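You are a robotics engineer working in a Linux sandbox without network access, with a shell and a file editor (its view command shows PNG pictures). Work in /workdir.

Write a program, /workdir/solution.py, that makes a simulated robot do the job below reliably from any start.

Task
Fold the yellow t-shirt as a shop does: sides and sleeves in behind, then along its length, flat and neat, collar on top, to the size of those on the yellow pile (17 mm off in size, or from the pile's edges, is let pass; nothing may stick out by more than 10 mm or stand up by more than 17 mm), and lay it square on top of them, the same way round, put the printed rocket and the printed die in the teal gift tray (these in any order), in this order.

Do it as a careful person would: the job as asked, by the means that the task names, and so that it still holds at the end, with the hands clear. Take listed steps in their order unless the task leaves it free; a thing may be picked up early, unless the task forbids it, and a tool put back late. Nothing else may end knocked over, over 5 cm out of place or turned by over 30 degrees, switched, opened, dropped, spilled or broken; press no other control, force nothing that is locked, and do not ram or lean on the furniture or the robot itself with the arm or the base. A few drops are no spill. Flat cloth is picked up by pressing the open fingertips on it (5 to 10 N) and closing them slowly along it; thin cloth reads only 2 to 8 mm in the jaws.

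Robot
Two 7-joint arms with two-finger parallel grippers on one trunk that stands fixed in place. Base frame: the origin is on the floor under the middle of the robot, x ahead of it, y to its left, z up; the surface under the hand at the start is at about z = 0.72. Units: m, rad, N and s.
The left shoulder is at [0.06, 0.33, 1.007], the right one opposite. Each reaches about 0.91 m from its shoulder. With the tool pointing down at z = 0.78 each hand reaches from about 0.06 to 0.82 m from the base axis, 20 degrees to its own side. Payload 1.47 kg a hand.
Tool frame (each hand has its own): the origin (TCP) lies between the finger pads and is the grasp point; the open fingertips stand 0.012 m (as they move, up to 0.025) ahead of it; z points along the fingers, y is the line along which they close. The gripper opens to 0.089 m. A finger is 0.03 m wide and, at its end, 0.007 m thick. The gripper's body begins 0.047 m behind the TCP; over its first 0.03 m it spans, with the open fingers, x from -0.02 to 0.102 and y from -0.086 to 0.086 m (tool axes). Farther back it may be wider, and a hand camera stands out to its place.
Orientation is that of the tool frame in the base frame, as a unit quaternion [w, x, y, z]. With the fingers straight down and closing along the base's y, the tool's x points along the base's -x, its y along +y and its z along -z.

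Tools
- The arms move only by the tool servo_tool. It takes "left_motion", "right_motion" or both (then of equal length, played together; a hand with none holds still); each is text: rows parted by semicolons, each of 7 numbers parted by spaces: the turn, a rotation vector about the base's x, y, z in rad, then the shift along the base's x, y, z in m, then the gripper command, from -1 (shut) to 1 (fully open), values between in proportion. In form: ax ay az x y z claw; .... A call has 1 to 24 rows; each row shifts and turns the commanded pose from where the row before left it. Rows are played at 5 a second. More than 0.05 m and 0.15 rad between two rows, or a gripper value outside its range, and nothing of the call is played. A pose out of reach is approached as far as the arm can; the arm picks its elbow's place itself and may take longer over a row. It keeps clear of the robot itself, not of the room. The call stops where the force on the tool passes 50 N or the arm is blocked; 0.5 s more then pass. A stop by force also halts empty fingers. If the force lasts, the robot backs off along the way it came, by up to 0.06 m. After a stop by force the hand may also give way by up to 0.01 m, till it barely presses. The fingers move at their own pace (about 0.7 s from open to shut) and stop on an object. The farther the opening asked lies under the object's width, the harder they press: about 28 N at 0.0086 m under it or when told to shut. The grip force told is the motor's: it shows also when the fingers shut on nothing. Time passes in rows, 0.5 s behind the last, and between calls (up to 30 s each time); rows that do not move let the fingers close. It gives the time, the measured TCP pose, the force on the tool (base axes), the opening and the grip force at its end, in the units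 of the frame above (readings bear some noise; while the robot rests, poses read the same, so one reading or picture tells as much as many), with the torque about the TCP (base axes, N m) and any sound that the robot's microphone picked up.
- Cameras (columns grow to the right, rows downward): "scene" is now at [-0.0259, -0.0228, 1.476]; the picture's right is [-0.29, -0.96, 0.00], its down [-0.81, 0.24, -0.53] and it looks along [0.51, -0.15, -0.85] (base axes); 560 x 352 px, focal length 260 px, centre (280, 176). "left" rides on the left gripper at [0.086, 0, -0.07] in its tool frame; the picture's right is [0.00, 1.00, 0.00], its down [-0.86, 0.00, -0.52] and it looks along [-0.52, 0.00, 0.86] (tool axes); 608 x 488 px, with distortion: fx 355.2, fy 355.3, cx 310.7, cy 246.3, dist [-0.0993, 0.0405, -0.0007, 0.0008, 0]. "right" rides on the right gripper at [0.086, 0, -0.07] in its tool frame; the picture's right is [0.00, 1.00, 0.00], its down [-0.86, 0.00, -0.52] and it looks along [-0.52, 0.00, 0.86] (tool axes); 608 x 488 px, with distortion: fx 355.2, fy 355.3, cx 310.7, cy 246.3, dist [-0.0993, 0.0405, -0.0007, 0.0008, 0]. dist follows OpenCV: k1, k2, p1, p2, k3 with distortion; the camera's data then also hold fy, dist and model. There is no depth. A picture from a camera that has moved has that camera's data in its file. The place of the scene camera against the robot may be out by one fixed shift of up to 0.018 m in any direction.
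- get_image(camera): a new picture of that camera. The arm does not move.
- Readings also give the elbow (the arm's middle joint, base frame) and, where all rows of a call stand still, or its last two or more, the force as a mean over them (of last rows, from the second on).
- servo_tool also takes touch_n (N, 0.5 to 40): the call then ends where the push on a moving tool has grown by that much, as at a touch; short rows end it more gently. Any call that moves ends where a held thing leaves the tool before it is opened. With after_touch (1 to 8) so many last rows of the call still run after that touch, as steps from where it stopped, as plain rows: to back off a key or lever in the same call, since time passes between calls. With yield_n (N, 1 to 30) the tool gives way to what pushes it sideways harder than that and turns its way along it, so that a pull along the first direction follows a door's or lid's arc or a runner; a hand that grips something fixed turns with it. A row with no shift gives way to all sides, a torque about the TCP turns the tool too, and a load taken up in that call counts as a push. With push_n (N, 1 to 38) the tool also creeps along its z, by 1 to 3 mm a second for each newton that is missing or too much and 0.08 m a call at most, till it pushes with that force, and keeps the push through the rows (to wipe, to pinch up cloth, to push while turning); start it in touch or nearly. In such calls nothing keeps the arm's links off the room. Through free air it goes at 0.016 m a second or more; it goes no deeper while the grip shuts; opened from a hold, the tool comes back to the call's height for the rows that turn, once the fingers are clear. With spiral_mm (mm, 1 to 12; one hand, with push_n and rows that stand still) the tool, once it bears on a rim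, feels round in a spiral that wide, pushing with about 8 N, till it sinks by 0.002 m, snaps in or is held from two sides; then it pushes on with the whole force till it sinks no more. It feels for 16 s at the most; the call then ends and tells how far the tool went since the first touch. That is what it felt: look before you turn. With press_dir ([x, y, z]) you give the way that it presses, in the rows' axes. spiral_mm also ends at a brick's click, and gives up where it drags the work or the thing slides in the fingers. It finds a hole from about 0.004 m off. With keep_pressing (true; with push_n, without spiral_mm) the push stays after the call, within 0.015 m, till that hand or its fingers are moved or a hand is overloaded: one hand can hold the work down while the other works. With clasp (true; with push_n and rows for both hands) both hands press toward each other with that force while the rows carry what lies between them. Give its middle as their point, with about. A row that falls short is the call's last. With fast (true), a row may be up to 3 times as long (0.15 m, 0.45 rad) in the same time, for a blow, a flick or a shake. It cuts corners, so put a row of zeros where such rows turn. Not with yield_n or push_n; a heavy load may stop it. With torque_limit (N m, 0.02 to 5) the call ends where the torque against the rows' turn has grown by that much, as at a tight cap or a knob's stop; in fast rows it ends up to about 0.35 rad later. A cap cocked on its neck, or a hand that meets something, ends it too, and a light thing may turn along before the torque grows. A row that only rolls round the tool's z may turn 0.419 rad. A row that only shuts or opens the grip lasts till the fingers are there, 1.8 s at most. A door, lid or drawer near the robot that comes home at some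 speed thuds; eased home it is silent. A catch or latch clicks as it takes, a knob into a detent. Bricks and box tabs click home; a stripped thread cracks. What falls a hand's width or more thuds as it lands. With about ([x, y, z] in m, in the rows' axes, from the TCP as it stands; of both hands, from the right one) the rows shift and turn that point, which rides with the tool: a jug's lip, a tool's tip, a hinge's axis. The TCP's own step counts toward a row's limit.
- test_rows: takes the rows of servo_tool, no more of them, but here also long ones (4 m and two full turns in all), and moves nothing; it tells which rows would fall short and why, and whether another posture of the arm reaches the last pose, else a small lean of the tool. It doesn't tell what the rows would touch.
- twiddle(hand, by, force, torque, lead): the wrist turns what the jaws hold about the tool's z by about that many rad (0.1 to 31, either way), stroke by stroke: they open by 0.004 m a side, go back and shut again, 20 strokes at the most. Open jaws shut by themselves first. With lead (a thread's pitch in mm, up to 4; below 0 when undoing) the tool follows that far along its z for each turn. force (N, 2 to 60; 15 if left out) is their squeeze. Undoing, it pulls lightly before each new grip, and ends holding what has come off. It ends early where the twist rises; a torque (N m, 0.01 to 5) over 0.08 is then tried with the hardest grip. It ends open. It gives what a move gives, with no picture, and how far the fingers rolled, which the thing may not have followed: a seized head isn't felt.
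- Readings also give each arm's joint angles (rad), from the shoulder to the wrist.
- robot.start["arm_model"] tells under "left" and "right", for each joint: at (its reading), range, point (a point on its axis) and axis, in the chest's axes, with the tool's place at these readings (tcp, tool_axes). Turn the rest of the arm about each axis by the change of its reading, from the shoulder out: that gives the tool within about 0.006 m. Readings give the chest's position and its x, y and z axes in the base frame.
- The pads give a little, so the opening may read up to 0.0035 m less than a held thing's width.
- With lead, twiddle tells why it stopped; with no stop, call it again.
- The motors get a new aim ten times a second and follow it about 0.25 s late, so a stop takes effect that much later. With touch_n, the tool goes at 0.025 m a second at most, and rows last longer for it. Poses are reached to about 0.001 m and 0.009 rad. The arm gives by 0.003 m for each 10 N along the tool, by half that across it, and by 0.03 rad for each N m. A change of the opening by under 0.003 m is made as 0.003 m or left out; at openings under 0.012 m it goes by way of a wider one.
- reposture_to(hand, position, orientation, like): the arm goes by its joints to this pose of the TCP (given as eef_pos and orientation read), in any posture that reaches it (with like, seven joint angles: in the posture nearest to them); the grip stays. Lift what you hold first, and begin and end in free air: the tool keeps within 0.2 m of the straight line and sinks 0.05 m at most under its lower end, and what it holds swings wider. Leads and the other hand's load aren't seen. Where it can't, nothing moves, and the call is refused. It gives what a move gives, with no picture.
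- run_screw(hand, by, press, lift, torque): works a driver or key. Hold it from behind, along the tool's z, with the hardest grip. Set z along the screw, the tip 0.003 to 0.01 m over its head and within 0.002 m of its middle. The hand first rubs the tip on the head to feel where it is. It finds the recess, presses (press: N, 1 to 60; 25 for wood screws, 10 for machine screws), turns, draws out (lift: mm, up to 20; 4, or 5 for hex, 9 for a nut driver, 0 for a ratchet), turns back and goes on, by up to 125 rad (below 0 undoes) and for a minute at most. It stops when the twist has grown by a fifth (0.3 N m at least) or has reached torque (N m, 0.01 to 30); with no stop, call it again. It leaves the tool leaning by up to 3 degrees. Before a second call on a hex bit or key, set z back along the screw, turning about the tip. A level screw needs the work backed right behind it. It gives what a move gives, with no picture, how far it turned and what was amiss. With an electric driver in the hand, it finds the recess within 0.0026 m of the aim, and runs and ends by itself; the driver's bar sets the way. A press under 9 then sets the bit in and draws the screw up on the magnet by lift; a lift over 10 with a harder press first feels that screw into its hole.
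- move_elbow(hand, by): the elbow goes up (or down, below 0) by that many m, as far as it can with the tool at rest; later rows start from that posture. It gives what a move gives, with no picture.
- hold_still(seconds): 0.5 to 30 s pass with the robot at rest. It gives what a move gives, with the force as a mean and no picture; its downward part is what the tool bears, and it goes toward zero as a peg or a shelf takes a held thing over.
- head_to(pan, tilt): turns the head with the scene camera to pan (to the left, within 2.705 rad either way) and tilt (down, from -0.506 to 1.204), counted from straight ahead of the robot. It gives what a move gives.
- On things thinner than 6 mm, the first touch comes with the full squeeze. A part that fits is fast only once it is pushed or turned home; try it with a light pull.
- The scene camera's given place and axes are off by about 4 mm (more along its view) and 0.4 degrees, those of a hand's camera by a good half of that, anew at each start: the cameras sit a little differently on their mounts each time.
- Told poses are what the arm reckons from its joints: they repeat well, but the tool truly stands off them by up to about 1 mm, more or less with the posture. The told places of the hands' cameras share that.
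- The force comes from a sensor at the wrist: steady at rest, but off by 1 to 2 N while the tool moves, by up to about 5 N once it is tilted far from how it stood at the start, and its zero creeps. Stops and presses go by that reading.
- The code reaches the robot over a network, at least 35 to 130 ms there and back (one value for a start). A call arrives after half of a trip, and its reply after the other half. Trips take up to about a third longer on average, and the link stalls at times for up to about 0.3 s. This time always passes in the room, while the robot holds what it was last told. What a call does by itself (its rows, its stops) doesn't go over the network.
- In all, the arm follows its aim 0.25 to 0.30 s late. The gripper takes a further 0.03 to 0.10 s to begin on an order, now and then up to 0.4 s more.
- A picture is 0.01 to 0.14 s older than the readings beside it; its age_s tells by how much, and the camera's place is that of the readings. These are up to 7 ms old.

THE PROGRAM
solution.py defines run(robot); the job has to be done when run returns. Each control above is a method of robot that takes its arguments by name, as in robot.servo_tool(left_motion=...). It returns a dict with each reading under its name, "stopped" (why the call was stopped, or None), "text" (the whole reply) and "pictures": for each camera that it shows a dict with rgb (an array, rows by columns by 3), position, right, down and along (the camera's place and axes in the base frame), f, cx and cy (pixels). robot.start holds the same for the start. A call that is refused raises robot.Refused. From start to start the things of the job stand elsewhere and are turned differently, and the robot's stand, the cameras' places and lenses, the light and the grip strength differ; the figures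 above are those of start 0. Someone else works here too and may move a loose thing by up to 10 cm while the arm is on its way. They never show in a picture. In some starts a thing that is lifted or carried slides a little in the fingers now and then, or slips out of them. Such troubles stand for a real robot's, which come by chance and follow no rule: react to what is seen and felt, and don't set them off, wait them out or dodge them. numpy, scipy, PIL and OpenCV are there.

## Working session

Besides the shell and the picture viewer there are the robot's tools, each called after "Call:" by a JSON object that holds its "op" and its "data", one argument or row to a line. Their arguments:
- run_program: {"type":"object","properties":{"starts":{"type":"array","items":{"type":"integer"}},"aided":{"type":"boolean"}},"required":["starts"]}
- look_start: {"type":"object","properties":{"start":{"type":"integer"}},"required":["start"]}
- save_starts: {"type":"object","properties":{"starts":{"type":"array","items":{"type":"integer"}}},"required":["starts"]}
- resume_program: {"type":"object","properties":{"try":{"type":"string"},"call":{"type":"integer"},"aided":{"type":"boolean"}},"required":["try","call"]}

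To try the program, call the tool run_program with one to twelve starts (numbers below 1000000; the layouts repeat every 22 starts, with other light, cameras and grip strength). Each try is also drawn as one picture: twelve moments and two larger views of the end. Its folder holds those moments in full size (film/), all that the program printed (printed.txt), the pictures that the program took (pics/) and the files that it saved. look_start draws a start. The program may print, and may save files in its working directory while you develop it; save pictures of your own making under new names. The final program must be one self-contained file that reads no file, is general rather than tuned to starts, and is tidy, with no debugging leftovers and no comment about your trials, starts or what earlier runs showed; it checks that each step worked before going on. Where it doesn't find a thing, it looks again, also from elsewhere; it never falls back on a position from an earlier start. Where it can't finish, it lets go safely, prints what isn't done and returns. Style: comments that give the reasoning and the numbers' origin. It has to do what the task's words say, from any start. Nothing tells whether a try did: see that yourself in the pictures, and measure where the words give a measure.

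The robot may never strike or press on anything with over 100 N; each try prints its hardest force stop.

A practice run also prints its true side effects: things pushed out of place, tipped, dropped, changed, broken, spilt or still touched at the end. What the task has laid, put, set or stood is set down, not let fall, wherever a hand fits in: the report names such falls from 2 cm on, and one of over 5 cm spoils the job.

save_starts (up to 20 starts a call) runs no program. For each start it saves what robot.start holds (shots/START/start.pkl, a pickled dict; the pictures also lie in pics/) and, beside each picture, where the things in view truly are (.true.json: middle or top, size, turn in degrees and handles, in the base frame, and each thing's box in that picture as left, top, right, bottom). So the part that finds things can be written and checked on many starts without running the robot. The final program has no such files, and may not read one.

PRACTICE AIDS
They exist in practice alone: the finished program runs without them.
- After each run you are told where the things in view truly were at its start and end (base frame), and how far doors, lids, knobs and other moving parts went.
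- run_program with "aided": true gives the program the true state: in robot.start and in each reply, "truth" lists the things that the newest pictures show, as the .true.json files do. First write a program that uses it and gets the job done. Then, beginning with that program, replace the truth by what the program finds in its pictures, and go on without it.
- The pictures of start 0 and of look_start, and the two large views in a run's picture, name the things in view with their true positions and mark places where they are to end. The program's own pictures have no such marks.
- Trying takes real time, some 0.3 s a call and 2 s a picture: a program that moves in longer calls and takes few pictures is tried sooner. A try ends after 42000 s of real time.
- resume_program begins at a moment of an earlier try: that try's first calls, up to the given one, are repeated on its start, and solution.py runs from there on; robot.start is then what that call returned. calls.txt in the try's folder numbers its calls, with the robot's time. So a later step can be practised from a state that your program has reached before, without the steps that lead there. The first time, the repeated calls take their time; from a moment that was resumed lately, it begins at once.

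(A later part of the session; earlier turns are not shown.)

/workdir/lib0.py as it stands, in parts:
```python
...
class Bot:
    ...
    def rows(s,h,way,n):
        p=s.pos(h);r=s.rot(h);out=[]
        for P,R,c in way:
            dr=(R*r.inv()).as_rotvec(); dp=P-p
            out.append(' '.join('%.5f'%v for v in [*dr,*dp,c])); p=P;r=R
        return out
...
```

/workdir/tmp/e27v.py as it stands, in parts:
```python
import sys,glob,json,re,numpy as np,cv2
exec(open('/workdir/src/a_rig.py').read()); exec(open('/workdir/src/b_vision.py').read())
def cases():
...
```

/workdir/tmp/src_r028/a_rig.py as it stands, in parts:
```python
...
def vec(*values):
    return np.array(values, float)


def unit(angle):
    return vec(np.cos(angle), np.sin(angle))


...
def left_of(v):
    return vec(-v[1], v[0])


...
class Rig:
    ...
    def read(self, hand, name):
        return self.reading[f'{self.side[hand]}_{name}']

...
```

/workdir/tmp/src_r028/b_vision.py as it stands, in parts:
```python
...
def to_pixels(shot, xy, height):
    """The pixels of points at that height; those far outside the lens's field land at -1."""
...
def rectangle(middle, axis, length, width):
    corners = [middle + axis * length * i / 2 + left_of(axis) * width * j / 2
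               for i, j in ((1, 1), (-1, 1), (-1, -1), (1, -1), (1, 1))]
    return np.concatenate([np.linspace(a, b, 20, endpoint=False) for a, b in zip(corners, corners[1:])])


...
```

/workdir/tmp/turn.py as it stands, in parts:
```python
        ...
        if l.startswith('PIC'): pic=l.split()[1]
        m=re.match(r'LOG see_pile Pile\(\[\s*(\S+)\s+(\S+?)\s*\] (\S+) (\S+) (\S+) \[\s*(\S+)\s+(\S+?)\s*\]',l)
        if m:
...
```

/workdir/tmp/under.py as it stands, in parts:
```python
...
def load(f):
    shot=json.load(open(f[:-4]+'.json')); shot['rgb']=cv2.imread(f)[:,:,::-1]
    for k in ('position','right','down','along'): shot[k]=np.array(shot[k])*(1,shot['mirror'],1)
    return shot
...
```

View /workdir/tmp/f028.png

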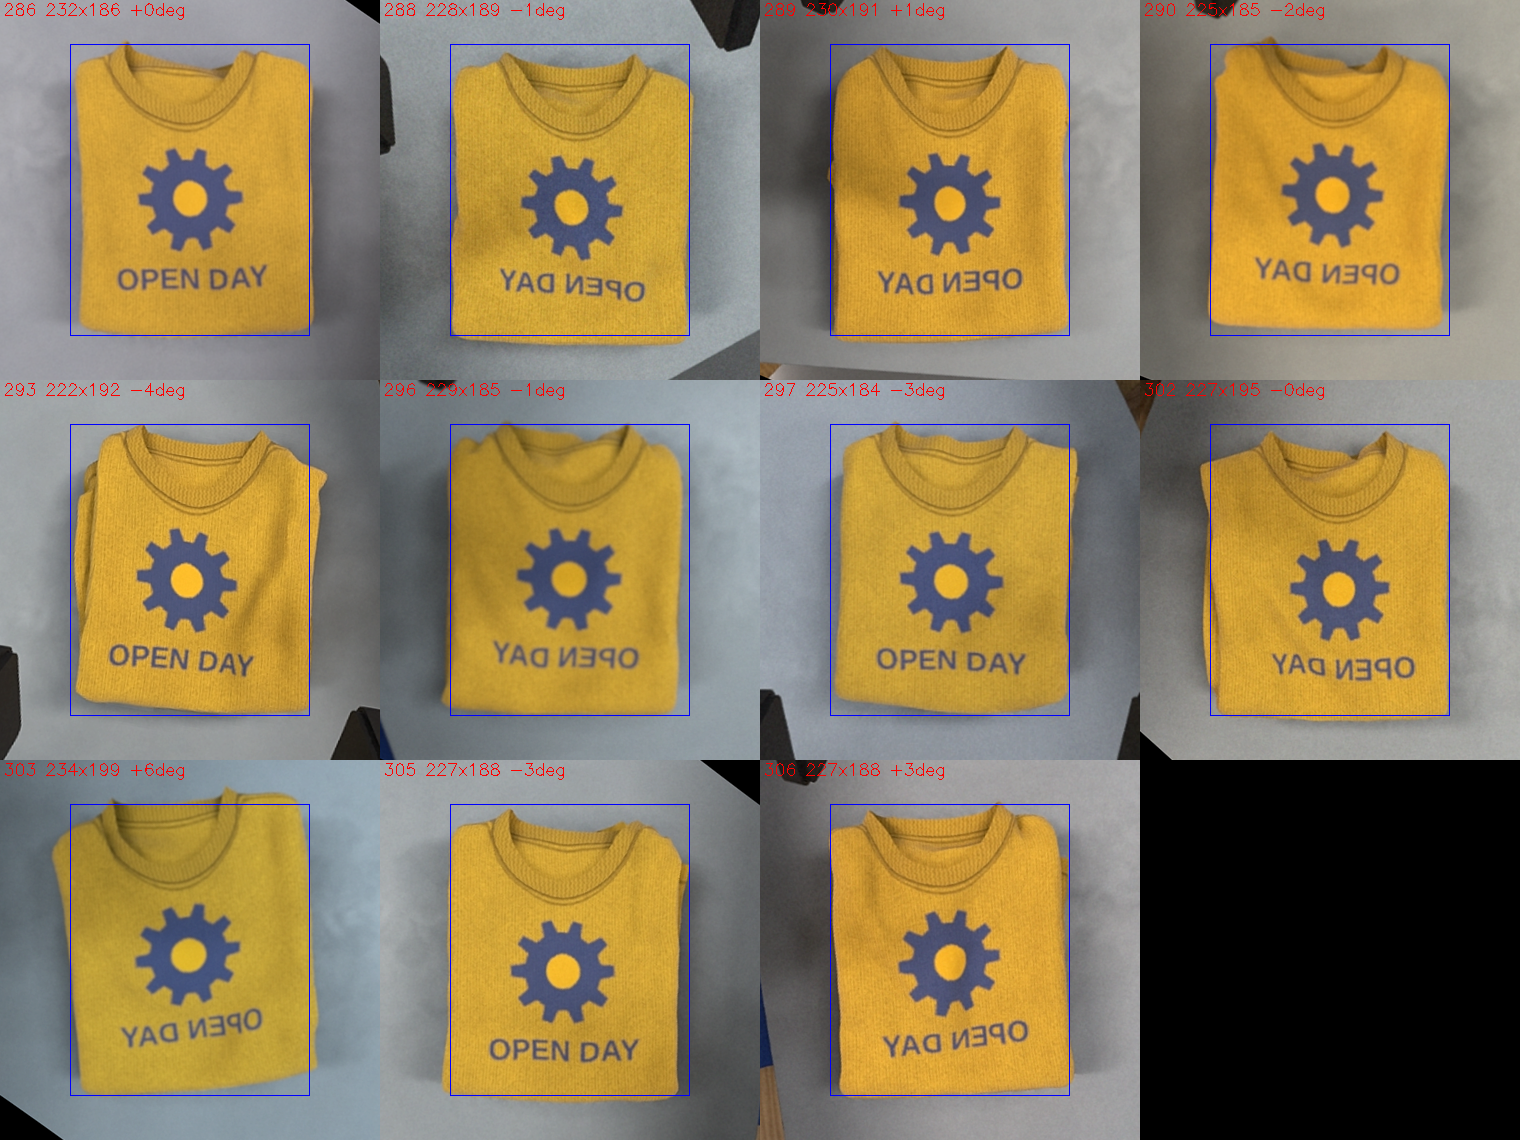

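```bash
cd /workdir && cat src/harness.py | head -120; for s in 303 293 286; do echo == $s; grep -n -A1 "smooth_shoulders" runs/028_start$s/log.txt | cut -c1-330; done
```

```text
# ======================= debug harness (not part of the final program)
import os as _os, sys as _sys, json as _json, time as _time, traceback as _tb
np.set_printoptions(precision=3, suppress=True, linewidth=170)
START = int(_os.getcwd().split('start')[-1].split('_')[0]) if 'start' in _os.getcwd() else 0
_log = open('log.txt', 'w'); _t0 = _time.time(); _n = [0]; _R = []
def say(*a): print(*a, file=_log, flush=True)
def _where():
    names = [f.name for f in _tb.extract_stack() if f.filename.endswith('solution.py') and not f.name.startswith(('_', '<')) and f.name not in ('run', 'move', 'picture', 'servo_tool', 'get_image', 'do_job', 'test_rows', 'attempt', 'fetch_and_lay', 'see_cloth')]
    return '.'.join(names) or 'layout'
class _Spy:
    def __init__(s, r): s.r = r; s.start = r.start; s.Refused = r.Refused; s.rig = None
    def __getattr__(s, k): return getattr(s.r, k)
    def servo_tool(s, **k):
        L = s.r.servo_tool(**k)
        extra = [l[:260] for l in L['text'].split('\n') if l and not l.startswith(('t:', 'left_', 'right_', 'chest', 'head pan', 'left joints', 'right joints', 'truth'))]
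        line = '%5.1f %4.0f %s n=%d' % (L['t'], _time.time() - _t0, _where(), len(next(v for v in k.values()).split(';')))
        if s.rig:
            old = s.rig.reading; s.rig.reading = L
            for h in HANDS:
                if s.rig.side[h] + '_motion' in k:
                    line += '\n      %s %s F=%s o=%s q=%s T=%s' % (h[0], s.rig.measured(h)[:6], s.rig.read(h, 'contact_force'), s.rig.read(h, 'opening'), ' '.join('%.1f' % v for v in s.rig.read(h, 'joint angles')), s.rig.read(h, 'torque'))
            s.rig.reading = old
        say(line, *(['\n   TEXT', extra] if extra else []))
        return L
    def reposture_to(s, **k):
        try: L = s.r.reposture_to(**k)
        except s.Refused as e: say('REPOSTURE refused', _where(), e); raise
        say('%5.1f REPOSTURE' % L['t'], _where(), k['hand'], np.array(k['like']), '->', L[k['hand'] + '_joint angles'], L['stopped']); return L
    def get_image(s, **k):
        r = s.r.get_image(**k); p = r['pictures'][k['camera']]; _n[0] += 1
        name = 'p%02d_%s' % (_n[0], _where().replace('.look', '').replace('.', '-'))
        cv2.imwrite(name + '.png', p['rgb'][:, :, ::-1])
        d = {a: np.asarray(v).tolist() for a, v in p.items() if a != 'rgb'}; d['truth'] = r.get('truth')
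        d['mirror'] = float(s.rig.mirror[1]) if s.rig else 1
        _json.dump(d, open(name + '.json', 'w'))
        say('PIC', name, *[(t['name'][:8], t.get('centre'), t.get('yaw'), t.get('top_z')) for t in r.get('truth') or [] if 't-shirt' in t['name']])
        return r
_init = Rig.__init__
def _rig_init(self, robot):
    _init(self, robot); robot.rig = self; _R.append(self)
Rig.__init__ = _rig_init
def _short(v):
    if isinstance(v, Pile): return 'Pile(%s %.1f %.3f %.3f %s)' % (v.middle, np.degrees(azimuth(v.collar)), v.length, v.width, v.mark)
    if isinstance(v, Push): return 'Push(side %d %.3f %.2f)' % (v.side, v.distance, v.turn)
    if isinstance(v, np.ndarray): return str(v) if v.size < 9 else 'pts(%s)' % v.mean(0)
    if isinstance(v, (list, tuple)): return '[' + ', '.join(map(_short, v[-5:])) + ']'
    if isinstance(v, float): return '%.4f' % v
    return str(v)[:40]
def _logged(name):
    f = globals()[name]
    def _w(*a, **k):
        r = f(*a, **k); say('LOG', name, _short(r)); return r
    globals()[name] = _w
for _name in 'see_pile see_folded plan_swing next_push plan_place plan_grip yellow_area bulge shift_onto print_of near_edge find'.split(): _logged(_name)
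_tinit = Trouble.__init__
def _trouble_init(self, *a):
    _tinit(self, *a); say('TROUBLE', type(self).__name__, a, _where())
    if not _where().endswith('span'): print('  (', type(self).__name__, *a, _where().split('.')[-2:], ')')
Trouble.__init__ = _trouble_init
_put_down = put_down
def put_down(rig):
    if _sys.exc_info()[0]: _tb.print_exc(file=_log)
    _put_down(rig)
_run = run
def run(robot):
    _run(_Spy(robot))
== 303
310:258.9 5570 onto_pile.tidy.smooth_shoulders.press_along.travel n=12
311-      i [ 0.461  0.33   0.22   3.146  0.002 -0.006] F=[-0.1, 0.3, 0.1] o=0.0496 q=-0.0 -0.2 0.0 2.3 0.0 1.1 -0.0 T=[-0.04, -0.01, 0.01]
--
313:259.8 5573 onto_pile.tidy.smooth_shoulders.press_along n=1
314-      o [ 0.419 -0.421  0.095 -4.361 -0.175 -0.068] F=[0.2, 0.0, 0.3] o=0.0204 q=0.0 0.0 -0.2 2.4 -0.1 0.9 1.1 T=[-0.01, 0.04, -0.01]
315:262.5 5681 onto_pile.tidy.smooth_shoulders.press_along n=5
316-      o [ 0.42  -0.421  0.055 -4.36  -0.171 -0.066] F=[-0.2, 0.6, 3.1] o=0.0204 q=0.0 0.1 -0.2 2.4 -0.1 0.8 1.1 T=[-0.09, -0.02, 0.0] 
--
318:263.8 5738 onto_pile.tidy.smooth_shoulders.press_along n=3
319-      o [ 0.42  -0.421  0.054 -4.363 -0.169 -0.067] F=[1.2, 0.8, 5.4] o=0.0204 q=0.0 0.1 -0.2 2.4 -0.1 0.7 1.1 T=[-0.07, 0.0, 0.0]
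320:267.3 5919 onto_pile.tidy.smooth_shoulders.press_along n=9
321-      o [ 0.388 -0.433  0.042 -4.36  -0.044 -0.018] F=[0.5, -0.3, 4.4] o=0.0864 q=-0.0 -0.0 -0.3 2.7 -0.1 0.5 1.0 T=[-0.09, -0.25, 0.0]
322:268.1 5952 onto_pile.tidy.smooth_shoulders.press_along n=1
323-      o [ 0.386 -0.432  0.083 -4.36  -0.046 -0.024] F=[0.0, 0.0, -0.5] o=0.0848 q=-0.0 -0.1 -0.3 2.6 -0.1 0.7 1.0 T=[0.01, 0.01, -0.01]
324:269.5 5961 onto_pile.tidy.smooth_shoulders.press_along n=3
325-      o [ 0.389 -0.301  0.096 -4.594 -0.192 -0.023] F=[0.2, 0.5, 0.5] o=0.0196 q=0.1 -0.1 -0.0 2.5 -0.0 0.9 1.6 T=[-0.08, 0.04, 0.01]
326:272.3 6047 onto_pile.tidy.smooth_shoulders.press_along n=5
327-      o [ 0.39  -0.302  0.054 -4.596 -0.192 -0.023] F=[-0.2, -0.1, 3.4] o=0.0196 q=0.1 0.0 -0.0 2.6 -0.0 0.8 1.5 T=[-0.02, 0.0, -0.02] 
--
329:273.5 6110 onto_pile.tidy.smooth_shoulders.press_along n=3
330-      o [ 0.39  -0.302  0.053 -4.596 -0.186 -0.022] F=[0.3, 0.4, 5.5] o=0.02 q=0.1 0.0 -0.0 2.6 -0.0 0.8 1.6 T=[0.05, -0.06, -0.02]
331:276.5 6276 onto_pile.tidy.smooth_shoulders.press_along n=9
332-      o [ 0.356 -0.305  0.041 -4.599 -0.051 -0.003] F=[1.5, 0.8, 3.2] o=0.0852 q=0.1 -0.1 -0.0 2.8 -0.0 0.5 1.6 T=[-0.04, -0.18, 0.02]
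333:277.9 6337 onto_pile.tidy.smooth_shoulders.press_along n=1
334-      o [ 0.355 -0.306  0.085 -4.598 -0.056 -0.012] F=[-0.3, 0.2, 0.0] o=0.0872 q=0.1 -0.3 -0.0 2.8 -0.0 0.7 1.6 T=[-0.01, -0.07, -0.01]
== 293
327:252.2 6310 onto_pile.tidy.smooth_shoulders.press_along n=3
328-      o [ 0.43  -0.314  0.096 -4.117  0.161  0.107] F=[0.6, -0.5, -0.1] o=0.0195 q=-0.2 -0.2 0.2 2.7 0.3 0.5 0.7 T=[0.08, 0.09, 0.02]
329:254.9 6404 onto_pile.tidy.smooth_shoulders.press_along n=5
330-      o [ 0.431 -0.314  0.054 -4.116  0.16   0.106] F=[-0.2, -0.3, 3.2] o=0.0198 q=-0.2 -0.1 0.2 2.7 0.4 0.3 0.7 T=[0.03, 0.18, 0.01] 
--
332:256.1 6472 onto_pile.tidy.smooth_shoulders.press_along n=3
333-      o [ 0.431 -0.314  0.053 -4.116  0.16   0.106] F=[-0.8, -0.2, 6.6] o=0.0198 q=-0.2 -0.1 0.2 2.7 0.4 0.3 0.7 T=[-0.01, 0.24, 0.0]
334:259.0 6657 onto_pile.tidy.smooth_shoulders.press_along n=9
335-      o [ 0.458 -0.296  0.042 -4.118  0.044  0.027] F=[-2.4, -1.5, 4.7] o=0.0861 q=-0.2 0.1 0.2 2.6 -0.0 0.4 1.1 T=[-0.07, 0.17, -0.02]
336:259.8 6692 onto_pile.tidy.smooth_shoulders.press_along n=1
337-      o [ 0.458 -0.296  0.084 -4.118  0.05   0.03 ] F=[0.9, -0.2, -0.3] o=0.0851 q=-0.2 -0.0 0.3 2.5 0.1 0.6 1.0 T=[0.05, 0.14, 0.01]
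338:261.1 6714 onto_pile.tidy.smooth_shoulders.press_along n=3
339-      o [ 0.486 -0.423  0.096 -4.358  0.179  0.068] F=[0.7, -0.7, 0.0] o=0.0198 q=-0.3 0.0 0.1 2.5 0.2 0.5 0.8 T=[0.1, 0.11, 0.01]
340:263.8 6830 onto_pile.tidy.smooth_shoulders.press_along n=5
341-      o [ 0.486 -0.422  0.056 -4.357  0.18   0.065] F=[0.4, -0.6, 3.2] o=0.0198 q=-0.3 0.1 0.1 2.5 0.3 0.4 0.7 T=[0.07, 0.09, 0.02] 
--
343:265.0 6912 onto_pile.tidy.smooth_shoulders.press_along n=3
344-      o [ 0.486 -0.423  0.055 -4.357  0.18   0.065] F=[-0.6, -0.3, 5.4] o=0.0198 q=-0.3 0.1 0.1 2.5 0.3 0.4 0.7 T=[0.06, 0.17, 0.02]
345:267.4 7070 onto_pile.tidy.smooth_shoulders.press_along n=9
346-      o [ 0.517 -0.41   0.043 -4.357  0.052  0.025] F=[-0.6, -0.7, 4.3] o=0.088 q=-0.2 0.3 0.0 2.3 0.1 0.5 1.0 T=[0.01, 0.25, 0.0]
347:268.3 7109 onto_pile.tidy.smooth_shoulders.press_along n=1
348-      o [ 0.517 -0.41   0.084 -4.355  0.057  0.026] F=[0.5, -0.4, -0.3] o=0.087 q=-0.2 0.2 0.0 2.3 0.1 0.6 1.0 T=[0.08, 0.09, -0.01]
== 286
295:240.6 5272 onto_pile.tidy.smooth_shoulders.press_along.travel n=8
296-      i [0.46  0.33  0.22  3.144 0.002 0.002] F=[0.0, 0.3, -0.2] o=0.0496 q=-0.1 -0.2 0.1 2.3 0.0 1.1 -0.0 T=[-0.03, 0.0, 0.01]
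--
298:241.4 5274 onto_pile.tidy.smooth_shoulders.press_along n=1
299-      o [ 0.401 -0.304  0.095 -4.216  0.158  0.085] F=[-0.3, 0.3, 0.4] o=0.0197 q=-0.4 -0.3 0.5 2.8 0.5 0.5 0.8 T=[-0.07, -0.01, 0.0]
300:244.2 5343 onto_pile.tidy.smooth_shoulders.press_along n=5
301-      o [ 0.403 -0.304  0.054 -4.216  0.16   0.084] F=[-1.1, 0.1, 3.6] o=0.0197 q=-0.4 -0.2 0.5 2.8 0.5 0.3 0.8 T=[-0.08, 0.04, 0.0] 
--
303:245.3 5404 onto_pile.tidy.smooth_shoulders.press_along n=3
304-      o [ 0.402 -0.304  0.053 -4.216  0.161  0.083] F=[-1.4, -0.1, 6.2] o=0.0197 q=-0.4 -0.2 0.5 2.8 0.5 0.3 0.8 T=[-0.11, 0.02, 0.0]
305:247.8 5528 onto_pile.tidy.smooth_shoulders.press_along n=9
306-      o [ 0.431 -0.288  0.041 -4.215  0.043  0.021] F=[-1.9, -0.5, 3.4] o=0.0879 q=-0.5 0.0 0.6 2.6 -0.0 0.4 1.2 T=[-0.13, 0.08, 0.01]
307:249.1 5575 onto_pile.tidy.smooth_shoulders.press_along n=1
308-      o [ 0.431 -0.288  0.086 -4.217  0.048  0.025] F=[-0.3, 0.1, 0.3] o=0.0847 q=-0.5 -0.1 0.6 2.6 0.2 0.6 1.1 T=[-0.03, -0.03, 0.01]
309:250.3 5580 onto_pile.tidy.smooth_shoulders.press_along n=3
310-      o [ 0.447 -0.418  0.097 -4.466  0.185  0.049] F=[-0.4, 0.3, 0.5] o=0.0197 q=-0.6 -0.1 0.3 2.6 0.3 0.5 0.8 T=[-0.08, -0.04, 0.01]
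311:253.1 5695 onto_pile.tidy.smooth_shoulders.press_along n=5
312-      o [ 0.447 -0.418  0.056 -4.466  0.183  0.045] F=[-0.8, 0.4, 3.8] o=0.0197 q=-0.6 0.0 0.3 2.7 0.3 0.3 0.8 T=[-0.04, 0.07, 0.01] 
--
314:254.3 5764 onto_pile.tidy.smooth_shoulders.press_along n=3
315-      o [ 0.447 -0.418  0.055 -4.466  0.183  0.045] F=[-1.5, 0.5, 5.6] o=0.0197 q=-0.6 0.0 0.3 2.7 0.3 0.3 0.8 T=[-0.01, 0.1, 0.01]
316:256.7 5895 onto_pile.tidy.smooth_shoulders.press_along n=9
317-      o [ 0.478 -0.409  0.043 -4.467  0.051  0.016] F=[-1.6, 0.1, 3.3] o=0.0879 q=-0.5 0.2 0.3 2.5 -0.1 0.5 1.2 T=[-0.1, 0.1, 0.02]
318:257.5 5924 onto_pile.tidy.smooth_shoulders.press_along n=1
319-      o [ 0.478 -0.408  0.083 -4.467  0.055  0.015] F=[-0.6, 0.1, 0.3] o=0.0876 q=-0.5 0.1 0.3 2.4 0.0 0.6 1.1 T=[0.0, -0.06, 0.01]
```

```bash
cd /workdir && cat src/a_rig.py
```

```text
"""Fold the yellow t-shirt, lay it on the yellow pile, put the rocket and the die in the tray.

Limp cloth stays flat only while two hands keep an edge of it taut, so every fold is two-handed:
  1. The shirt lies face up. Both hands lift it by one side's fold line and lay it down on its
     face, across the robot's front: that turns it over and makes the first side fold at once.
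  2. The other side and its sleeve are turned over the back.
  3. The inner end is turned over onto the outer end.
  4. Only one arm reaches the pile. That arm tows the folded shirt round till its open end faces
     the robot, and pushes the pile up beside it. Both hands lay the shirt on the pile, it is patted
     flat, and the pile is pushed back to where it stood.
  5. The rocket and the die are set in the tray.

All places are given as if the pile stood on the robot's right; Rig mirrors them when it doesn't.
The OUTER hand is the one on the pile's side. Heights count from the table top. Units: m, rad, N.
"""
import itertools
from contextlib import suppress

import cv2
import numpy as np
from scipy.spatial.transform import Rotation

PI = np.pi
INNER, OUTER = 'inner', 'outer'
HANDS = (INNER, OUTER)

# From the robot's description.
TABLE_Z = 0.72
OPEN = 0.089
SHOULDER = {INNER: np.array([0.06, 0.33]), OUTER: np.array([0.06, -0.33])}
SHOULDER_HEIGHT = 1.007 - TABLE_Z
TIP_NARROW, TIP_WIDE = 0.024, 0.012     # fingertips ahead of the TCP, jaws narrow and wide open
FINGER_WIDTH, FINGER_END = 0.03, 0.007
CAMERA_ON_TOOL = (0.086, 0.0, -0.07)
TOOL_DOWN = Rotation.from_quat([0, 1, 0, 0])
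# From arm_model: the wrist lies 0.271 behind the fingertips and 0.076 aside, and upper arm and
# forearm add up to 0.648. The arm is kept a little short of stretched, and not tightly folded.
WRIST_BEHIND, WRIST_ASIDE = 0.271, 0.076
WRIST_FARTHEST, WRIST_NEAREST = 0.633, 0.21


class Trouble(Exception):
    """A step didn't work."""


class OutOfReach(Trouble):
    """An arm fell short of a pose."""


class Missed(Trouble):
    """A step didn't work, but the hands are empty and it can be tried again."""


def vec(*values):
    return np.array(values, float)


def unit(angle):
    return vec(np.cos(angle), np.sin(angle))


def azimuth(v):
    return float(np.arctan2(v[1], v[0]))


def wrap(angle):
    return (angle + PI) % (2 * PI) - PI


def left_of(v):
    return vec(-v[1], v[0])


def norm(v):
    return float(np.linalg.norm(v))


# ------------------------------------------------------------------------------------ poses
# A pose is [x, y, height, yaw, lean x, lean y, gap] of the fingertips. At yaw 0 the hand's camera
# is on the robot's side; the lean is the angle by which the fingers point off the vertical.

def pose(xy, height, yaw, lean=(0, 0), gap=0.0):
    return vec(xy[0], xy[1], height, yaw, lean[0], lean[1], gap)


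def shifted(q, by=(0, 0), up=0.0, height=None, turn=0.0, lean=None, gap=None):
    return pose(q[:2] + by, q[2] + up if height is None else height, q[3] + turn,
                q[4:6] if lean is None else lean, q[6] if gap is None else gap)


def rotation_of(q):
    return Rotation.from_rotvec([q[5], -q[4], 0]) * Rotation.from_rotvec([0, 0, q[3]]) * TOOL_DOWN


def tcp_of(q):
    return vec(q[0], q[1], q[2] + TABLE_Z) - TIP_NARROW * rotation_of(q).apply([0, 0, 1])


def drawn_back(gap):
    """By how much the fingertips stand short of TIP_NARROW: they swing on links as the jaws open."""
    return (TIP_NARROW - TIP_WIDE) * (max(0.0, gap - 0.025) / (OPEN - 0.025)) ** 2


def yaw_for(hand, xy, camera_azimuth):
    """The yaw that puts the camera that way, on the branch that the last joint can reach.

    That joint is at its stop when the camera is under the forearm. The forearm comes in a little
    from the outside (0.45 rad), as the elbow stands out.
    """
    middle = azimuth(xy - SHOULDER[hand]) + (PI - 0.45) * (1 if hand == INNER else -1)
    return middle + wrap(camera_azimuth - PI - middle)


def wrist_distance(hand, q):
    tool = rotation_of(q).apply([0, 0, 1])
    arm = vec(*(q[:2] - SHOULDER[hand]), q[2] - SHOULDER_HEIGHT) - WRIST_BEHIND * tool
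    aside = vec(arm[0], arm[1], 0)
    aside -= tool * (aside @ tool)
    return norm(arm - WRIST_ASIDE * aside / norm(aside))


def within_reach(hand, q, way=None):
    """The pose, leaning just enough (along `way`, else from the shoulder) for the arm to get there."""
    outward = unit(azimuth(q[:2] - SHOULDER[hand]))
    way = outward if way is None else way * np.sign(way @ outward)
    for _ in range(42):
        distance = wrist_distance(hand, q)
        if WRIST_NEAREST <= distance <= WRIST_FARTHEST:
            break
        q = shifted(q, lean=q[4:6] + way * (0.02 if distance > WRIST_FARTHEST else -0.02))
    return q


def camera_pose(hand, xy, height, heading=0.0, tilt=0.35):
    """The pose that holds the camera over xy. Tilted 0.35, the part of its picture that is clear
    of the fingers lies evenly about the vertical."""
    q = pose(xy, 0, yaw_for(hand, xy, heading), tilt * unit(heading), OPEN)
    q[:3] = vec(xy[0], xy[1], height) - rotation_of(q).apply(CAMERA_ON_TOOL - vec(0, 0, TIP_NARROW))
    return q


class Rig:
    """The robot, seen in the mirrored frame and moved by poses."""

    def __init__(self, robot):
        self.robot, self.reading = robot, robot.start
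        self.aim = {}
        self.set_mirror(1)

    def set_mirror(self, mirror):
        self.mirror = vec(1, mirror, 1)
        self.side = dict(zip(HANDS, ('left', 'right')[::mirror]))
        for hand in HANDS:
            self.aim[hand] = self.measured(hand, min(OPEN, self.read(hand, 'opening')))

    def read(self, hand, name):
        return self.reading[f'{self.side[hand]}_{name}']

    def measured(self, hand, gap=0.0):
        w, *axis = self.read(hand, 'orientation')
        rotation = Rotation.from_quat([*(vec(*axis) * self.mirror * self.mirror[1]), w])
        tool = rotation.apply([0, 0, 1])
        tips = vec(*self.read(hand, 'eef_pos')) * self.mirror + TIP_NARROW * tool
        lean = unit(azimuth(tool)) * np.arctan2(norm(tool[:2]), -tool[2])
        yaw = (Rotation.from_rotvec([-lean[1], lean[0], 0]) * rotation * TOOL_DOWN.inv()).as_rotvec()[2]
        # The last joint tells how many whole turns belong to the yaw.
        rolled = (self.read(hand, 'joint angles')[6] + PI) * (1 if hand == INNER else -1)
        about = azimuth(tips[:2] - SHOULDER[hand]) + rolled
        return pose(tips, tips[2] - TABLE_Z, about + wrap(yaw - about), lean, gap)

    def aim_at_measured(self, *hands):
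        for hand in hands:
            self.aim[hand] = self.measured(hand, self.aim[hand][6])
            # A pressing hand is held above its aim: by arm and pads, 0.5 mm for each newton.
            self.aim[hand][2] -= 0.0005 * max(0.0, self.read(hand, 'contact_force')[2])

    def holds(self, hand, least=0.001):
        """Empty jaws shut to nothing; the thinnest pinch of cloth reads 2 mm."""
        return self.read(hand, 'opening') > least

    def _rows(self, paths):
        rows = {}
        for hand, path in paths.items():
            lines = []
            for a, b in zip([self.aim[hand]] + path, path):
                turn = (rotation_of(b) * rotation_of(a).inv()).as_rotvec() * self.mirror * self.mirror[1]
                shift = (tcp_of(b) - tcp_of(a)) * self.mirror
                lines.append(' '.join(f'{v:.5f}' for v in (*turn, *shift, 2 * b[6] / OPEN - 1)))
            rows[f'{self.side[hand]}_motion'] = '; '.join(lines)
        return rows

    def _fill_in(self, paths, step, rows):
        """Cuts the way to each next pose into rows short enough for servo_tool (0.05 m, 0.15 rad)."""
        filled = {hand: [] for hand in paths}
        at = {hand: self.aim[hand] for hand in paths}
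        for poses in zip(*paths.values()):
            count = rows
            for hand, q in zip(paths, poses):
                count = max(count, norm(tcp_of(q) - tcp_of(at[hand])) / step, norm((q - at[hand])[3:6]) / 0.13)
            count = int(np.ceil(count - 1e-6))
            for hand, q in zip(paths, poses):
                filled[hand] += [at[hand] + (q - at[hand]) * i / count for i in range(1, count + 1)]
                at[hand] = q
        return filled

    def move(self, paths, step=0.045, rows=1, **options):
        """Takes each hand through its pose or list of poses. With touch_n, tells whether it touched."""
        paths = {hand: path if isinstance(path, list) else [path] for hand, path in paths.items()}
        left, setbacks = self._fill_in(paths, step, rows), 0
        while any(left.values()):
            part = {hand: path[:24] for hand, path in left.items()}
            self.reading = self.robot.servo_tool(**self._rows(part), **options)
            self.aim.update({hand: path[-1] for hand, path in part.items()})
            stopped = self.reading['stopped'] or ''
            size = 2 if 'push_n' in options else 3      # a pushing hand finds its own height
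            off = max(norm((self.measured(hand) - self.aim[hand])[:size]) for hand in part)
            if stopped or off > 0.008 or 'push_n' in options:
                self.aim_at_measured(*part)
            if 'as much as was asked' in stopped:
                return True
            # A changed opening is judged by the caller; an arm that kept clear of the other touched nothing.
            if stopped and 'left the tool' not in stopped and 'near the other arm' not in stopped:
                raise Trouble(stopped)
            if not stopped and (off <= 0.008 or ('push_n' in options and off <= 0.02)):
                left = {hand: path[24:] for hand, path in left.items()}
                if 'push_n' in options:
                    left = {hand: [shifted(q, height=self.aim[hand][2]) for q in path]
                            for hand, path in left.items()}
                continue
            # The call ended early: go on from the row after the one where the hands are.
            setbacks += 1
            if setbacks > 4:
                raise OutOfReach('an arm cannot get where it is needed')
            gaps = sum(np.linalg.norm((np.array(path) - self.aim[hand])[:, :6] * [1, 1, 1, .2, .2, .2], axis=1)
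                       for hand, path in part.items())
            onward = int(np.argmin(gaps)) + setbacks
            left = self._fill_in({hand: path[min(onward, len(path) - 1):] for hand, path in left.items()}, step, 1)
        return False

    def picture(self, hand):
        shot = dict(self.robot.get_image(camera=self.side[hand])['pictures'][self.side[hand]])
        for name in ('position', 'right', 'down', 'along'):
            shot[name] = vec(*shot[name]) * self.mirror
        return shot

    def rise(self, *hands, to=0.13):
        low = {hand: within_reach(hand, shifted(self.aim[hand], height=to))
               for hand in hands if self.aim[hand][2] < to - 0.01}
        if low:
            self.move(low)

    def untwist(self, hand, limit=1.0, to=0.0):
        """Left to itself, the shoulder winds its first and third joints against each other till one
        is at its stop, or swings the elbow far out. Where it is wound by more than the limit, the
        elbow is put back in line with the hand, or wound `to` that angle."""
        joints, q = vec(*self.read(hand, 'joint angles')), self.measured(hand)
        sign = -1 if hand == INNER else 1
        ahead = azimuth(q[:2] - SHOULDER[hand])
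        twist = joints[0] - sign * ahead
        if abs(twist - to) > limit or abs(np.sin(twist) * joints[1]) > 0.7:
            like = [sign * ahead + to, joints[1] * np.cos(twist), -to, joints[3], 0, joints[5],
                    sign * (ahead - q[3]) - PI]
            self.rise(hand, to=0.2)
            with suppress(self.robot.Refused):
                self.reading = self.robot.reposture_to(
                    hand=self.side[hand], position=list(self.read(hand, 'eef_pos')),
                    orientation=list(self.read(hand, 'orientation')), like=[float(angle) for angle in like])
            self.aim_at_measured(hand)

    def travel(self, goals, tries=2):
        """Goes to the goals over everything on the table; the tallest thing there is 0.08 high."""
        self.rise(*goals)
        paths = {}
        for hand, goal in goals.items():
            goal = shifted(goal, height=max(goal[2], 0.13))
            paths[hand] = [within_reach(hand, self.aim[hand] + (goal - self.aim[hand]) * part)
                           for part in (0.5, 1.0)]
        try:
            self.move(paths)
        except OutOfReach:
            if tries == 1:
                raise
            for hand in goals:
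                self.untwist(hand)
            self.travel(goals, tries - 1)
        self.aim_at_measured(*goals)

    def parked(self, hand):
        xy = SHOULDER[hand] + vec(0.40, 0.0)
        return pose(xy, 0.22, yaw_for(hand, xy, 0.0), gap=self.aim[hand][6])

    def look(self, xy, height, hand=OUTER, heading=0.0, tilt=0.35):
        """A picture from above xy, with the other hand out of the way."""
        other = INNER if hand == OUTER else OUTER
        self.travel({hand: camera_pose(hand, xy, height, heading, tilt), other: self.parked(other)})
        shot = self.picture(hand)
        self.untwist(other, 0.3)        # wound farther, its forearm would be in the way of two-handed work
        self.untwist(hand)
        return shot
```

```bash
cd /workdir && sed "s/028_start/02[1368]_start/" tmp/turn.py > tmp/turn_all.py && python3 tmp/turn_all.py | cut -c1-200
```

```text
021_start220 F pile(0.40 -0.38   28) w [181, 175] a -9  -1.2 224x181 m( -1  -8) |  -2.6 224x182 m( -1  -5) |  -1.9 227x179 m( -1  -4)
021_start222 N pile(0.46 -0.29 -174) w [194, 193] a  1  +1.0 224x198 m( +2  +9) |  +1.2 223x200 m( +4  +6) |  +2.2 226x200 m( +1  +4)
021_start223 N pile(0.46 -0.29 -173) w [184, 183] a -0  -0.5 219x186 m( +3  +9) |  -1.2 226x188 m( +2  +4) |  -1.8 225x188 m( +0  +3)
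021_start224 N pile(0.44 -0.40 -170) w [191, 189] a  9  +1.4 222x193 m( -2  -3) |  +4.0 221x196 m( -1  -2) |  +3.9 224x195 m( -1  -3)
021_start226 N pile(0.41 -0.36 -164) w [189, 191] a  1  -0.3 227x192 m(-10 +15) |  +0.2 223x190 m( -3  +6) |  -0.1 225x190 m( -4  +6)
021_start228 F pile(0.40 -0.38   20) w [182, 181] a 23  +2.0 220x188 m( -4  -3) |  -2.1 218x188 m( -2  -2) |  -0.5 221x180 m( -3  -1)
021_start229 N pile(0.43 -0.39 -160) w [183, 186] a 11  +0.9 223x185 m( +1  -3) |  +1.0 224x186 m( +6  -1) |  +0.7 224x187 m( +2  -2)
021_start230 N pile(0.42 -0.41 -178) w [194, 189] a -3  +1.7 229x193 m( -6  +4) |  +1.6 230x193 m( -4  +3) |  +0.5 229x190 m( -5  +3)
021_start236 N pile(0.44 -0.36 -157) w [182, 185] a -2  -1.6 213x179 m( -1  +0) |  -0.7 221x182 m( +1  +1) |  -1.3 223x184 m( -1  +0)
021_start240 N pile(0.46 -0.30 -171) w [192, 189] a  1  +0.8 224x191 m( -1  +7) |  +0.4 231x191 m( +2  +5) |  +0.5 231x190 m( +1  +5)
023_start221 F pile(0.40 -0.37   22) w [184, 186] a 19  -3.4 225x184 m( +3  +2) |  -3.4 226x185 m( +3  +2) |  -3.5 229x185 m( +3  +2)
023_start231 F pile(0.40 -0.38   22) w [182, 182] a 21  -5.6 219x183 m( +5  +2) |  -5.7 216x182 m( +7  +1) |  -5.5 220x182 m( +6  +1)
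023_start232 F pile(0.40 -0.38   21) w [187, 185] a -7  -2.9 223x186 m( +5  -1) |  -3.9 225x186 m( +7  -2) |  -3.6 227x182 m( +7  -2)
023_start233 F pile(0.40 -0.35   15) w [195, 196] a-11  -7.3 229x195 m(+17  -2) |  -7.1 230x196 m(+13  -1) |  -7.0 229x196 m(+12  -1)
023_start234 F pile(0.41 -0.35   11) w [189, 189] a -8  -2.4 227x187 m( +6  +3) |  -2.3 229x188 m( +8  +3) |  -2.0 231x188 m( +8  +3)
023_start239 F pile(0.44 -0.35   23) w [190, 186] a -1  +2.6 217x188 m( +6  -6) |  +3.7 227x193 m(+27 -11) |  +6.0 226x192 m(+12  -1)
023_start241 F pile(0.42 -0.38   28) w [197, 194] a  9  -3.1 225x195 m( +4  +5) |  -3.2 223x195 m( +5  +5) |  -2.7 226x192 m( +4  +6)
023_start246 N pile(0.41 -0.43 -171) w [190, 195] a  3  -0.7 230x200 m(+10 +13) |  +2.2 230x205 m( +8  +8) |  +0.4 230x206 m( +6  +7)
023_start247 F pile(0.42 -0.35   14) w [182, 178] a -6  -3.5 218x183 m( -1  +2) |  -3.4 222x183 m( +1  +2) |  -2.6 225x180 m( +1  +3)
023_start249 F pile(0.44 -0.41   28) w [187, 185] a 11  -6.0 219x188 m( +4  +8) |  -5.9 224x188 m( +5  +5) |  -5.1 227x185 m( +6  +7)
023_start251 N pile(0.41 -0.41 -158) w [193, 186] a  3  -0.1 218x192 m( +3  -2) |  -0.3 226x194 m( +6  -1) |  -2.2 227x198 m( +5  -2)
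026_start264 F pile(0.39 -0.38   21) w [183, 178] a 20  -4.5 216x181 m( -4  +4) |  -3.4 216x182 m( +1  +3) |  -3.0 219x180 m( +0  +3)
026_start266 N pile(0.46 -0.29 -172) w [183, 182] a -4  +5.4 221x184 m(+12  -5) |  +6.4 220x184 m(+10  -2) |  +6.7 222x185 m( +9  -2)
026_start268 N pile(0.42 -0.40 -159) w [185, 189] a  3  -0.1 214x189 m( +2  +8) |  -0.7 224x188 m( +3  +5) |  -0.9 225x188 m( +2  +6)
026_start270 N pile(0.43 -0.38 -166) w [188, 190] a -0  -0.2 221x191 m( +2  +7) |  +0.4 223x192 m( +4  +4) |  +0.9 224x194 m( +2  +5)
026_start272 F pile(0.40 -0.39   28) w [188, 186] a-16  +1.5 221x179 m( +6 -10) |  +1.8 213x181 m( +8  -6) |  +0.9 215x180 m( +7  -6)
026_start273 N pile(0.43 -0.40 -166) w [188, 184] a 11  +0.9 215x189 m( +8  -2) |  +0.7 226x189 m(+14  -1) |  +0.9 229x189 m( +6  +1)
026_start277 F pile(0.40 -0.40   28) w [185, 185] a-11  -2.9 228x186 m( +5  -5) |  -2.1 227x187 m( +6  -6) |  -2.0 229x185 m( +6  -6)
026_start279 F pile(0.42 -0.38   28) w [185, 181] a -8  +1.4 231x181 m( +8  -3) |  -0.8 227x183 m( +9  -4) |  +0.3 229x180 m( +8  -3)
026_start281 N pile(0.42 -0.46  175) w [210, 204] a 26  +3.1 218x199 m( +3  -6) |  +1.2 222x212 m(+36 -13) |  +7.3 215x206 m(+11  +2)
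026_start282 F pile(0.40 -0.39   21) w [184, 182] a -9  -2.4 217x181 m( -2  +2) |  -2.4 220x181 m( -2  +2) |  -2.5 223x182 m( -4  +1)
026_start283 F pile(0.43 -0.36   22) w [185, 183] a -8  -5.6 220x188 m( +2  -5) |  -5.4 221x187 m( +6  -4) |  -4.3 226x183 m( +5  -4)
026_start284 N pile(0.46 -0.28 -171) w [184, 180] a  2  +0.0 233x183 m(+10  -3) |  +1.9 232x191 m(+51  -1) |  +2.6 238x186 m(+12  +1)
028_start286 F pile(0.40 -0.37   21) w [189, 186] a 22  -2.0 227x187 m( +8  -2) |  -1.1 228x187 m( +8  -1) |  -1.1 229x187 m( +9  -1) |  -1.0 232x185 m( +8  -2)
028_start288 N pile(0.46 -0.29 -172) w [185, 186] a  0  +0.6 221x184 m( +1  +3) |  -0.1 225x186 m( +5  +4) |  +0.1 226x186 m( +5  +4) |  +0.3 228x188 m( +3  +3)
028_start289 N pile(0.46 -0.28 -172) w [192, 191] a 10  +1.3 224x188 m( +9  +5) |  +1.5 228x188 m(+10  +5) |  +1.4 230x189 m( +7  +3) |  +0.9 230x190 m( +6  +2)
028_start290 N pile(0.42 -0.40 -172) w [186, 180] a 25  +2.2 217x186 m( +6  -1) |  +2.0 225x186 m( +9  -2) |  +2.0 225x186 m( +9  -2) |  +2.0 226x185 m( +8  -2)
028_start293 F pile(0.43 -0.38   27) w [195, 189] a 19  -3.2 222x189 m( +0  +9) |  -4.2 218x192 m(+17 +11) |  -4.4 220x193 m( +8  +3) |  -3.9 221x192 m( +7  -0) |  -4.2 222x192 m( +7  -0)
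028_start295 N pile(0.42 -0.40 -166) w [187, 183] a 12  +2.5 221x189 m( +1  +1) |  +2.7 227x189 m( +2  +1) |  +2.7 226x189 m( +2  +1) |  +3.0 229x189 m( +3  +2) |  +3.3 228x189 m( +1  +3)
028_start296 N pile(0.43 -0.41 -159) w [184, 182] a -2  +0.0 222x186 m(+13  +4) |  -0.3 227x185 m(+11  +0) |  -0.2 227x185 m(+11  +0) |  -0.5 229x184 m(+10  +0)
028_start297 F pile(0.40 -0.39   20) w [187, 183] a 15  -1.7 216x187 m( -2  -0) |  -4.0 221x189 m(+10  +3) |  -4.1 221x189 m(+10  +3) |  -3.4 222x187 m( +8  -2) |  -3.8 225x184 m( +8  -2)
028_start302 N pile(0.46 -0.33 -157) w [197, 190] a -3  +1.8 218x191 m( +3 -12) |  +2.0 224x194 m( +4  -8) |  +1.9 224x195 m( +5  -6) |  +2.3 225x195 m( +3  -7)
028_start303 N pile(0.43 -0.35 -166) w [183, 181] a 10  +0.9 223x188 m( +3  +1) |  +3.0 224x197 m(+50 -15) |  +8.6 227x196 m(+14  +3) |  +6.1 229x195 m( +9 +12) |  +7.0 232x199 m(+10  +7)
028_start305 F pile(0.45 -0.35   21) w [186, 185] a -5  -1.7 221x188 m( +0  +3) |  -2.5 225x187 m( +2  +2) |  -2.6 225x188 m( +2  +2) |  -2.5 227x187 m( +1  +1) |  -2.6 228x187 m( +1  +1)
028_start306 N pile(0.45 -0.29 -170) w [185, 186] a -4  +1.8 220x187 m( +4  +5) |  +2.6 226x188 m( +6  +5) |  +2.5 226x188 m( +7  +5) |  +3.1 226x187 m( +6  +4)
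```

```bash
cd /workdir && cat > tmp/drag.py <<'E'
import sys, glob, json, re, numpy as np, cv2
exec(open('/workdir/src/a_rig.py').read()); exec(open('/workdir/src/b_vision.py').read())
out=sys.argv[1]; px=300; half=.17; rows=[]
for d in sys.argv[2:]:
    d='runs/'+d
    L=open(d+'/log.txt').read().split('\n'); last=None; pic=''
    for l in L:
        if l.startswith('PIC'):
            pic=l.split()[1]
            if 'tidy' in pic: break
        m=re.match(r'LOG see_pile Pile\(\[\s*(\S+)\s+(\S+?)\s*\] (\S+)',l)
        if m: last=list(map(float,m.groups()))
    c=vec(*last[:2]); way=unit(np.radians(last[2])); tiles=[]
    fs=sorted(glob.glob(d+'/p*tidy*.png'))[:2]
    for f in fs:
        shot=json.load(open(f[:-4]+'.json')); shot['rgb']=cv2.imread(f)[:,:,::-1]; m=vec(1,shot['mirror'],1)
        for k in ('position','right','down','along'): shot[k]=np.array(shot[k])*m
        u=np.linspace(half,-half,px); g=c+u[:,None,None]*way+u[None,:,None]*left_of(way)
        im=cv2.remap(shot['rgb'][:,:,::-1].copy(),to_pixels(shot,g,.056),None,cv2.INTER_CUBIC); im=np.clip(im*(170/np.percentile(im,85)),0,255).astype(np.uint8)
        P=lambda a,b:(int((half-b)/2/half*px),int((half-a)/2/half*px))
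        cv2.rectangle(im,P(.1145,.0945),P(-.1145,-.0945),(255,0,0),1)
        for sd in (1,-1):
            cv2.line(im,P(.035,sd*.0624),P(.102,sd*.0704),(0,0,255),1); cv2.circle(im,P(.015,sd*.06),3,(0,0,255),-1)
        cv2.putText(im,d[-3:],(3,15),0,.55,(0,0,255),1); tiles.append(im)
    rows.append(np.vstack(tiles))
cols=5
while len(rows)%cols: rows.append(np.zeros_like(rows[0]))
cv2.imwrite(out,np.vstack([np.hstack(rows[i:i+cols]) for i in range(0,len(rows),cols)]))
E
python3 tmp/drag.py tmp/dr.png 023_start239 026_start281 026_start284 028_start293 028_start303 028_start297 028_start290 028_start288 028_start306 028_start305
for d in 023_start239 026_start281 026_start284 028_start297 028_start290; do echo == $d; grep -A1 "smooth_shoulders.press_along n=[3-9]" runs/$d/log.txt | grep -v "^--" | paste - - | cut -c1-260 | sed 's/onto_pile.tidy.smooth_shoulders.press_along//; s/q=.* T=/T=/'; done
```

```text
== 023_start239
265.1 7305  n=5	      o [ 0.444 -0.287  0.055 -4.203  0.166  0.086] F=[-0.3, -0.8, 2.9] o=0.0204 T=[0.02, -0.01, 0.0] 
266.3 7352  n=3	      o [ 0.444 -0.287  0.054 -4.201  0.168  0.085] F=[-1.1, -0.9, 6.0] o=0.0204 T=[-0.03, 0.0, 0.0]
268.7 7447  n=9	      o [ 0.472 -0.271  0.042 -4.2    0.045  0.018] F=[-1.5, -0.8, 3.6] o=0.0872 T=[-0.17, 0.13, 0.0]
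270.9 7489  n=3	      o [ 0.49  -0.401  0.096 -4.436  0.185  0.051] F=[-0.3, 0.2, -0.1] o=0.0204 T=[0.0, -0.05, -0.01]
273.6 7563  n=5	      o [ 0.49  -0.401  0.056 -4.436  0.183  0.053] F=[-0.9, 0.3, 2.9] o=0.0204 T=[-0.01, 0.07, 0.0] 
274.8 7618  n=3	      o [ 0.491 -0.401  0.055 -4.433  0.183  0.05 ] F=[-2.2, 0.1, 6.3] o=0.0204 T=[0.0, 0.13, 0.0]
277.2 7734  n=9	      o [ 0.522 -0.391  0.041 -4.437  0.051  0.021] F=[-1.7, -0.6, 3.2] o=0.088 T=[-0.01, 0.17, 0.02]
== 026_start281
238.5 5235  n=5	      o [ 0.391 -0.519  0.056 -4.684 -0.185 -0.007] F=[0.3, -0.2, 2.4] o=0.0199 T=[0.03, 0.05, 0.0] 
239.7 5298  n=3	      o [ 0.391 -0.52   0.054 -4.684 -0.183 -0.01 ] F=[1.0, -0.4, 4.8] o=0.0204 T=[0.01, 0.04, 0.0]
242.1 5465  n=9	      o [ 0.358 -0.52   0.041 -4.684 -0.047 -0.008] F=[1.1, 0.1, 3.5] o=0.0876 T=[0.0, -0.11, 0.0]
244.3 5523  n=3	      o [ 0.4   -0.398  0.096 -4.922 -0.192  0.049] F=[0.3, 0.0, -0.7] o=0.0204 T=[-0.01, 0.08, 0.01]
247.1 5613  n=5	      o [ 0.401 -0.398  0.054 -4.92  -0.189  0.048] F=[-0.1, -0.5, 2.2] o=0.0204 T=[0.08, 0.03, -0.01] 
248.3 5681  n=3	      o [ 0.401 -0.398  0.053 -4.92  -0.185  0.046] F=[1.2, 0.0, 4.8] o=0.0208 T=[0.09, 0.03, -0.01]
250.7 5832  n=9	      o [ 0.366 -0.391  0.04  -4.922 -0.055  0.017] F=[1.9, 0.3, 1.6] o=0.0888 T=[0.04, -0.02, 0.0]
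== 026_start284
257.6 6392  n=5	      o [ 0.442 -0.345  0.059 -4.437 -0.173 -0.05 ] F=[0.5, -0.1, 3.5] o=0.0204 T=[-0.03, 0.05, -0.02] 
258.8 6470  n=3	      o [ 0.442 -0.345  0.058 -4.439 -0.172 -0.048] F=[0.6, -0.2, 4.9] o=0.0204 T=[-0.05, 0.0, -0.02] 
261.2 6635  n=9	      o [ 0.409 -0.355  0.045 -4.444 -0.046 -0.008] F=[1.7, -0.6, 2.5] o=0.0872 T=[-0.07, -0.11, 0.01] 
264.1 6732  n=3	      o [ 0.42  -0.227  0.096 -4.68  -0.191 -0.01 ] F=[0.2, -0.1, -0.2] o=0.0204 T=[-0.01, 0.03, -0.01] 
266.8 6821  n=5	      o [ 0.421 -0.226  0.054 -4.68  -0.19  -0.012] F=[0.1, 0.2, 3.4] o=0.0204 T=[0.01, 0.0, -0.02] 
268.0 6869  n=3	      o [ 0.422 -0.226  0.053 -4.678 -0.185 -0.01 ] F=[0.5, 0.6, 5.3] o=0.0204 T=[0.01, -0.05, -0.02] 
270.9 7004  n=9	      o [ 0.385 -0.227  0.039 -4.68  -0.058 -0.005] F=[-0.8, -0.2, 0.6] o=0.088 T=[-0.03, -0.01, -0.01] 
== 028_start297
242.2 5695  n=5	      o [ 0.401 -0.323  0.056 -4.248  0.165  0.08 ] F=[-0.9, 0.0, 3.6] o=0.0196 T=[-0.03, 0.14, 0.0] 
243.4 5759  n=3	      o [ 0.401 -0.323  0.056 -4.248  0.165  0.08 ] F=[-1.3, -0.2, 5.6] o=0.0196 T=[-0.01, 0.14, 0.0]
245.8 5887  n=9	      o [ 0.43  -0.309  0.044 -4.245  0.048  0.024] F=[-1.0, -0.6, 2.4] o=0.0872 T=[-0.05, 0.17, -0.01]
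248.7 5954  n=3	      o [ 0.443 -0.437  0.095 -4.492  0.186  0.041] F=[0.6, 0.0, 0.3] o=0.02 T=[0.03, 0.11, 0.01]
251.4 6037  n=5	      o [ 0.444 -0.436  0.056 -4.492  0.184  0.04 ] F=[-0.4, 0.4, 2.9] o=0.02 T=[0.05, 0.1, 0.01] 
252.7 6102  n=3	      o [ 0.444 -0.436  0.055 -4.492  0.184  0.04 ] F=[-1.0, 0.7, 5.7] o=0.02 T=[0.09, 0.15, 0.01]
255.1 6224  n=9	      o [ 0.475 -0.429  0.043 -4.49   0.049  0.01 ] F=[-0.3, -0.5, 3.5] o=0.0881 T=[-0.03, 0.27, 0.03]
== 028_start290
241.2 5259  n=5	      o [ 0.401 -0.461  0.056 -4.458 -0.178 -0.05 ] F=[-0.5, 0.0, 3.0] o=0.0204 T=[0.01, -0.06, -0.01] 
242.4 5318  n=3	      o [ 0.401 -0.461  0.054 -4.456 -0.175 -0.05 ] F=[0.1, -1.2, 5.6] o=0.0204 T=[-0.04, -0.08, -0.01]
244.9 5445  n=9	      o [ 0.368 -0.469  0.043 -4.454 -0.047 -0.019] F=[0.1, -0.6, 2.9] o=0.0879 T=[0.02, -0.15, -0.01]
247.8 5492  n=3	      o [ 0.382 -0.341  0.095 -4.704 -0.188  0.003] F=[-0.2, -0.4, 0.3] o=0.0204 T=[0.07, -0.04, -0.01]
250.5 5614  n=5	      o [ 0.383 -0.34   0.054 -4.701 -0.186  0.   ] F=[-0.1, -0.1, 3.2] o=0.0204 T=[0.02, -0.02, 0.0] 
251.8 5689  n=3	      o [ 0.383 -0.341  0.053 -4.701 -0.184  0.002] F=[0.6, -0.7, 5.8] o=0.0204 T=[0.03, -0.07, -0.01]
254.2 5832  n=9	      o [ 0.349 -0.341  0.042 -4.701 -0.055  0.01 ] F=[1.1, -0.3, 2.6] o=0.0879 T=[0.02, -0.17, -0.02]
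```

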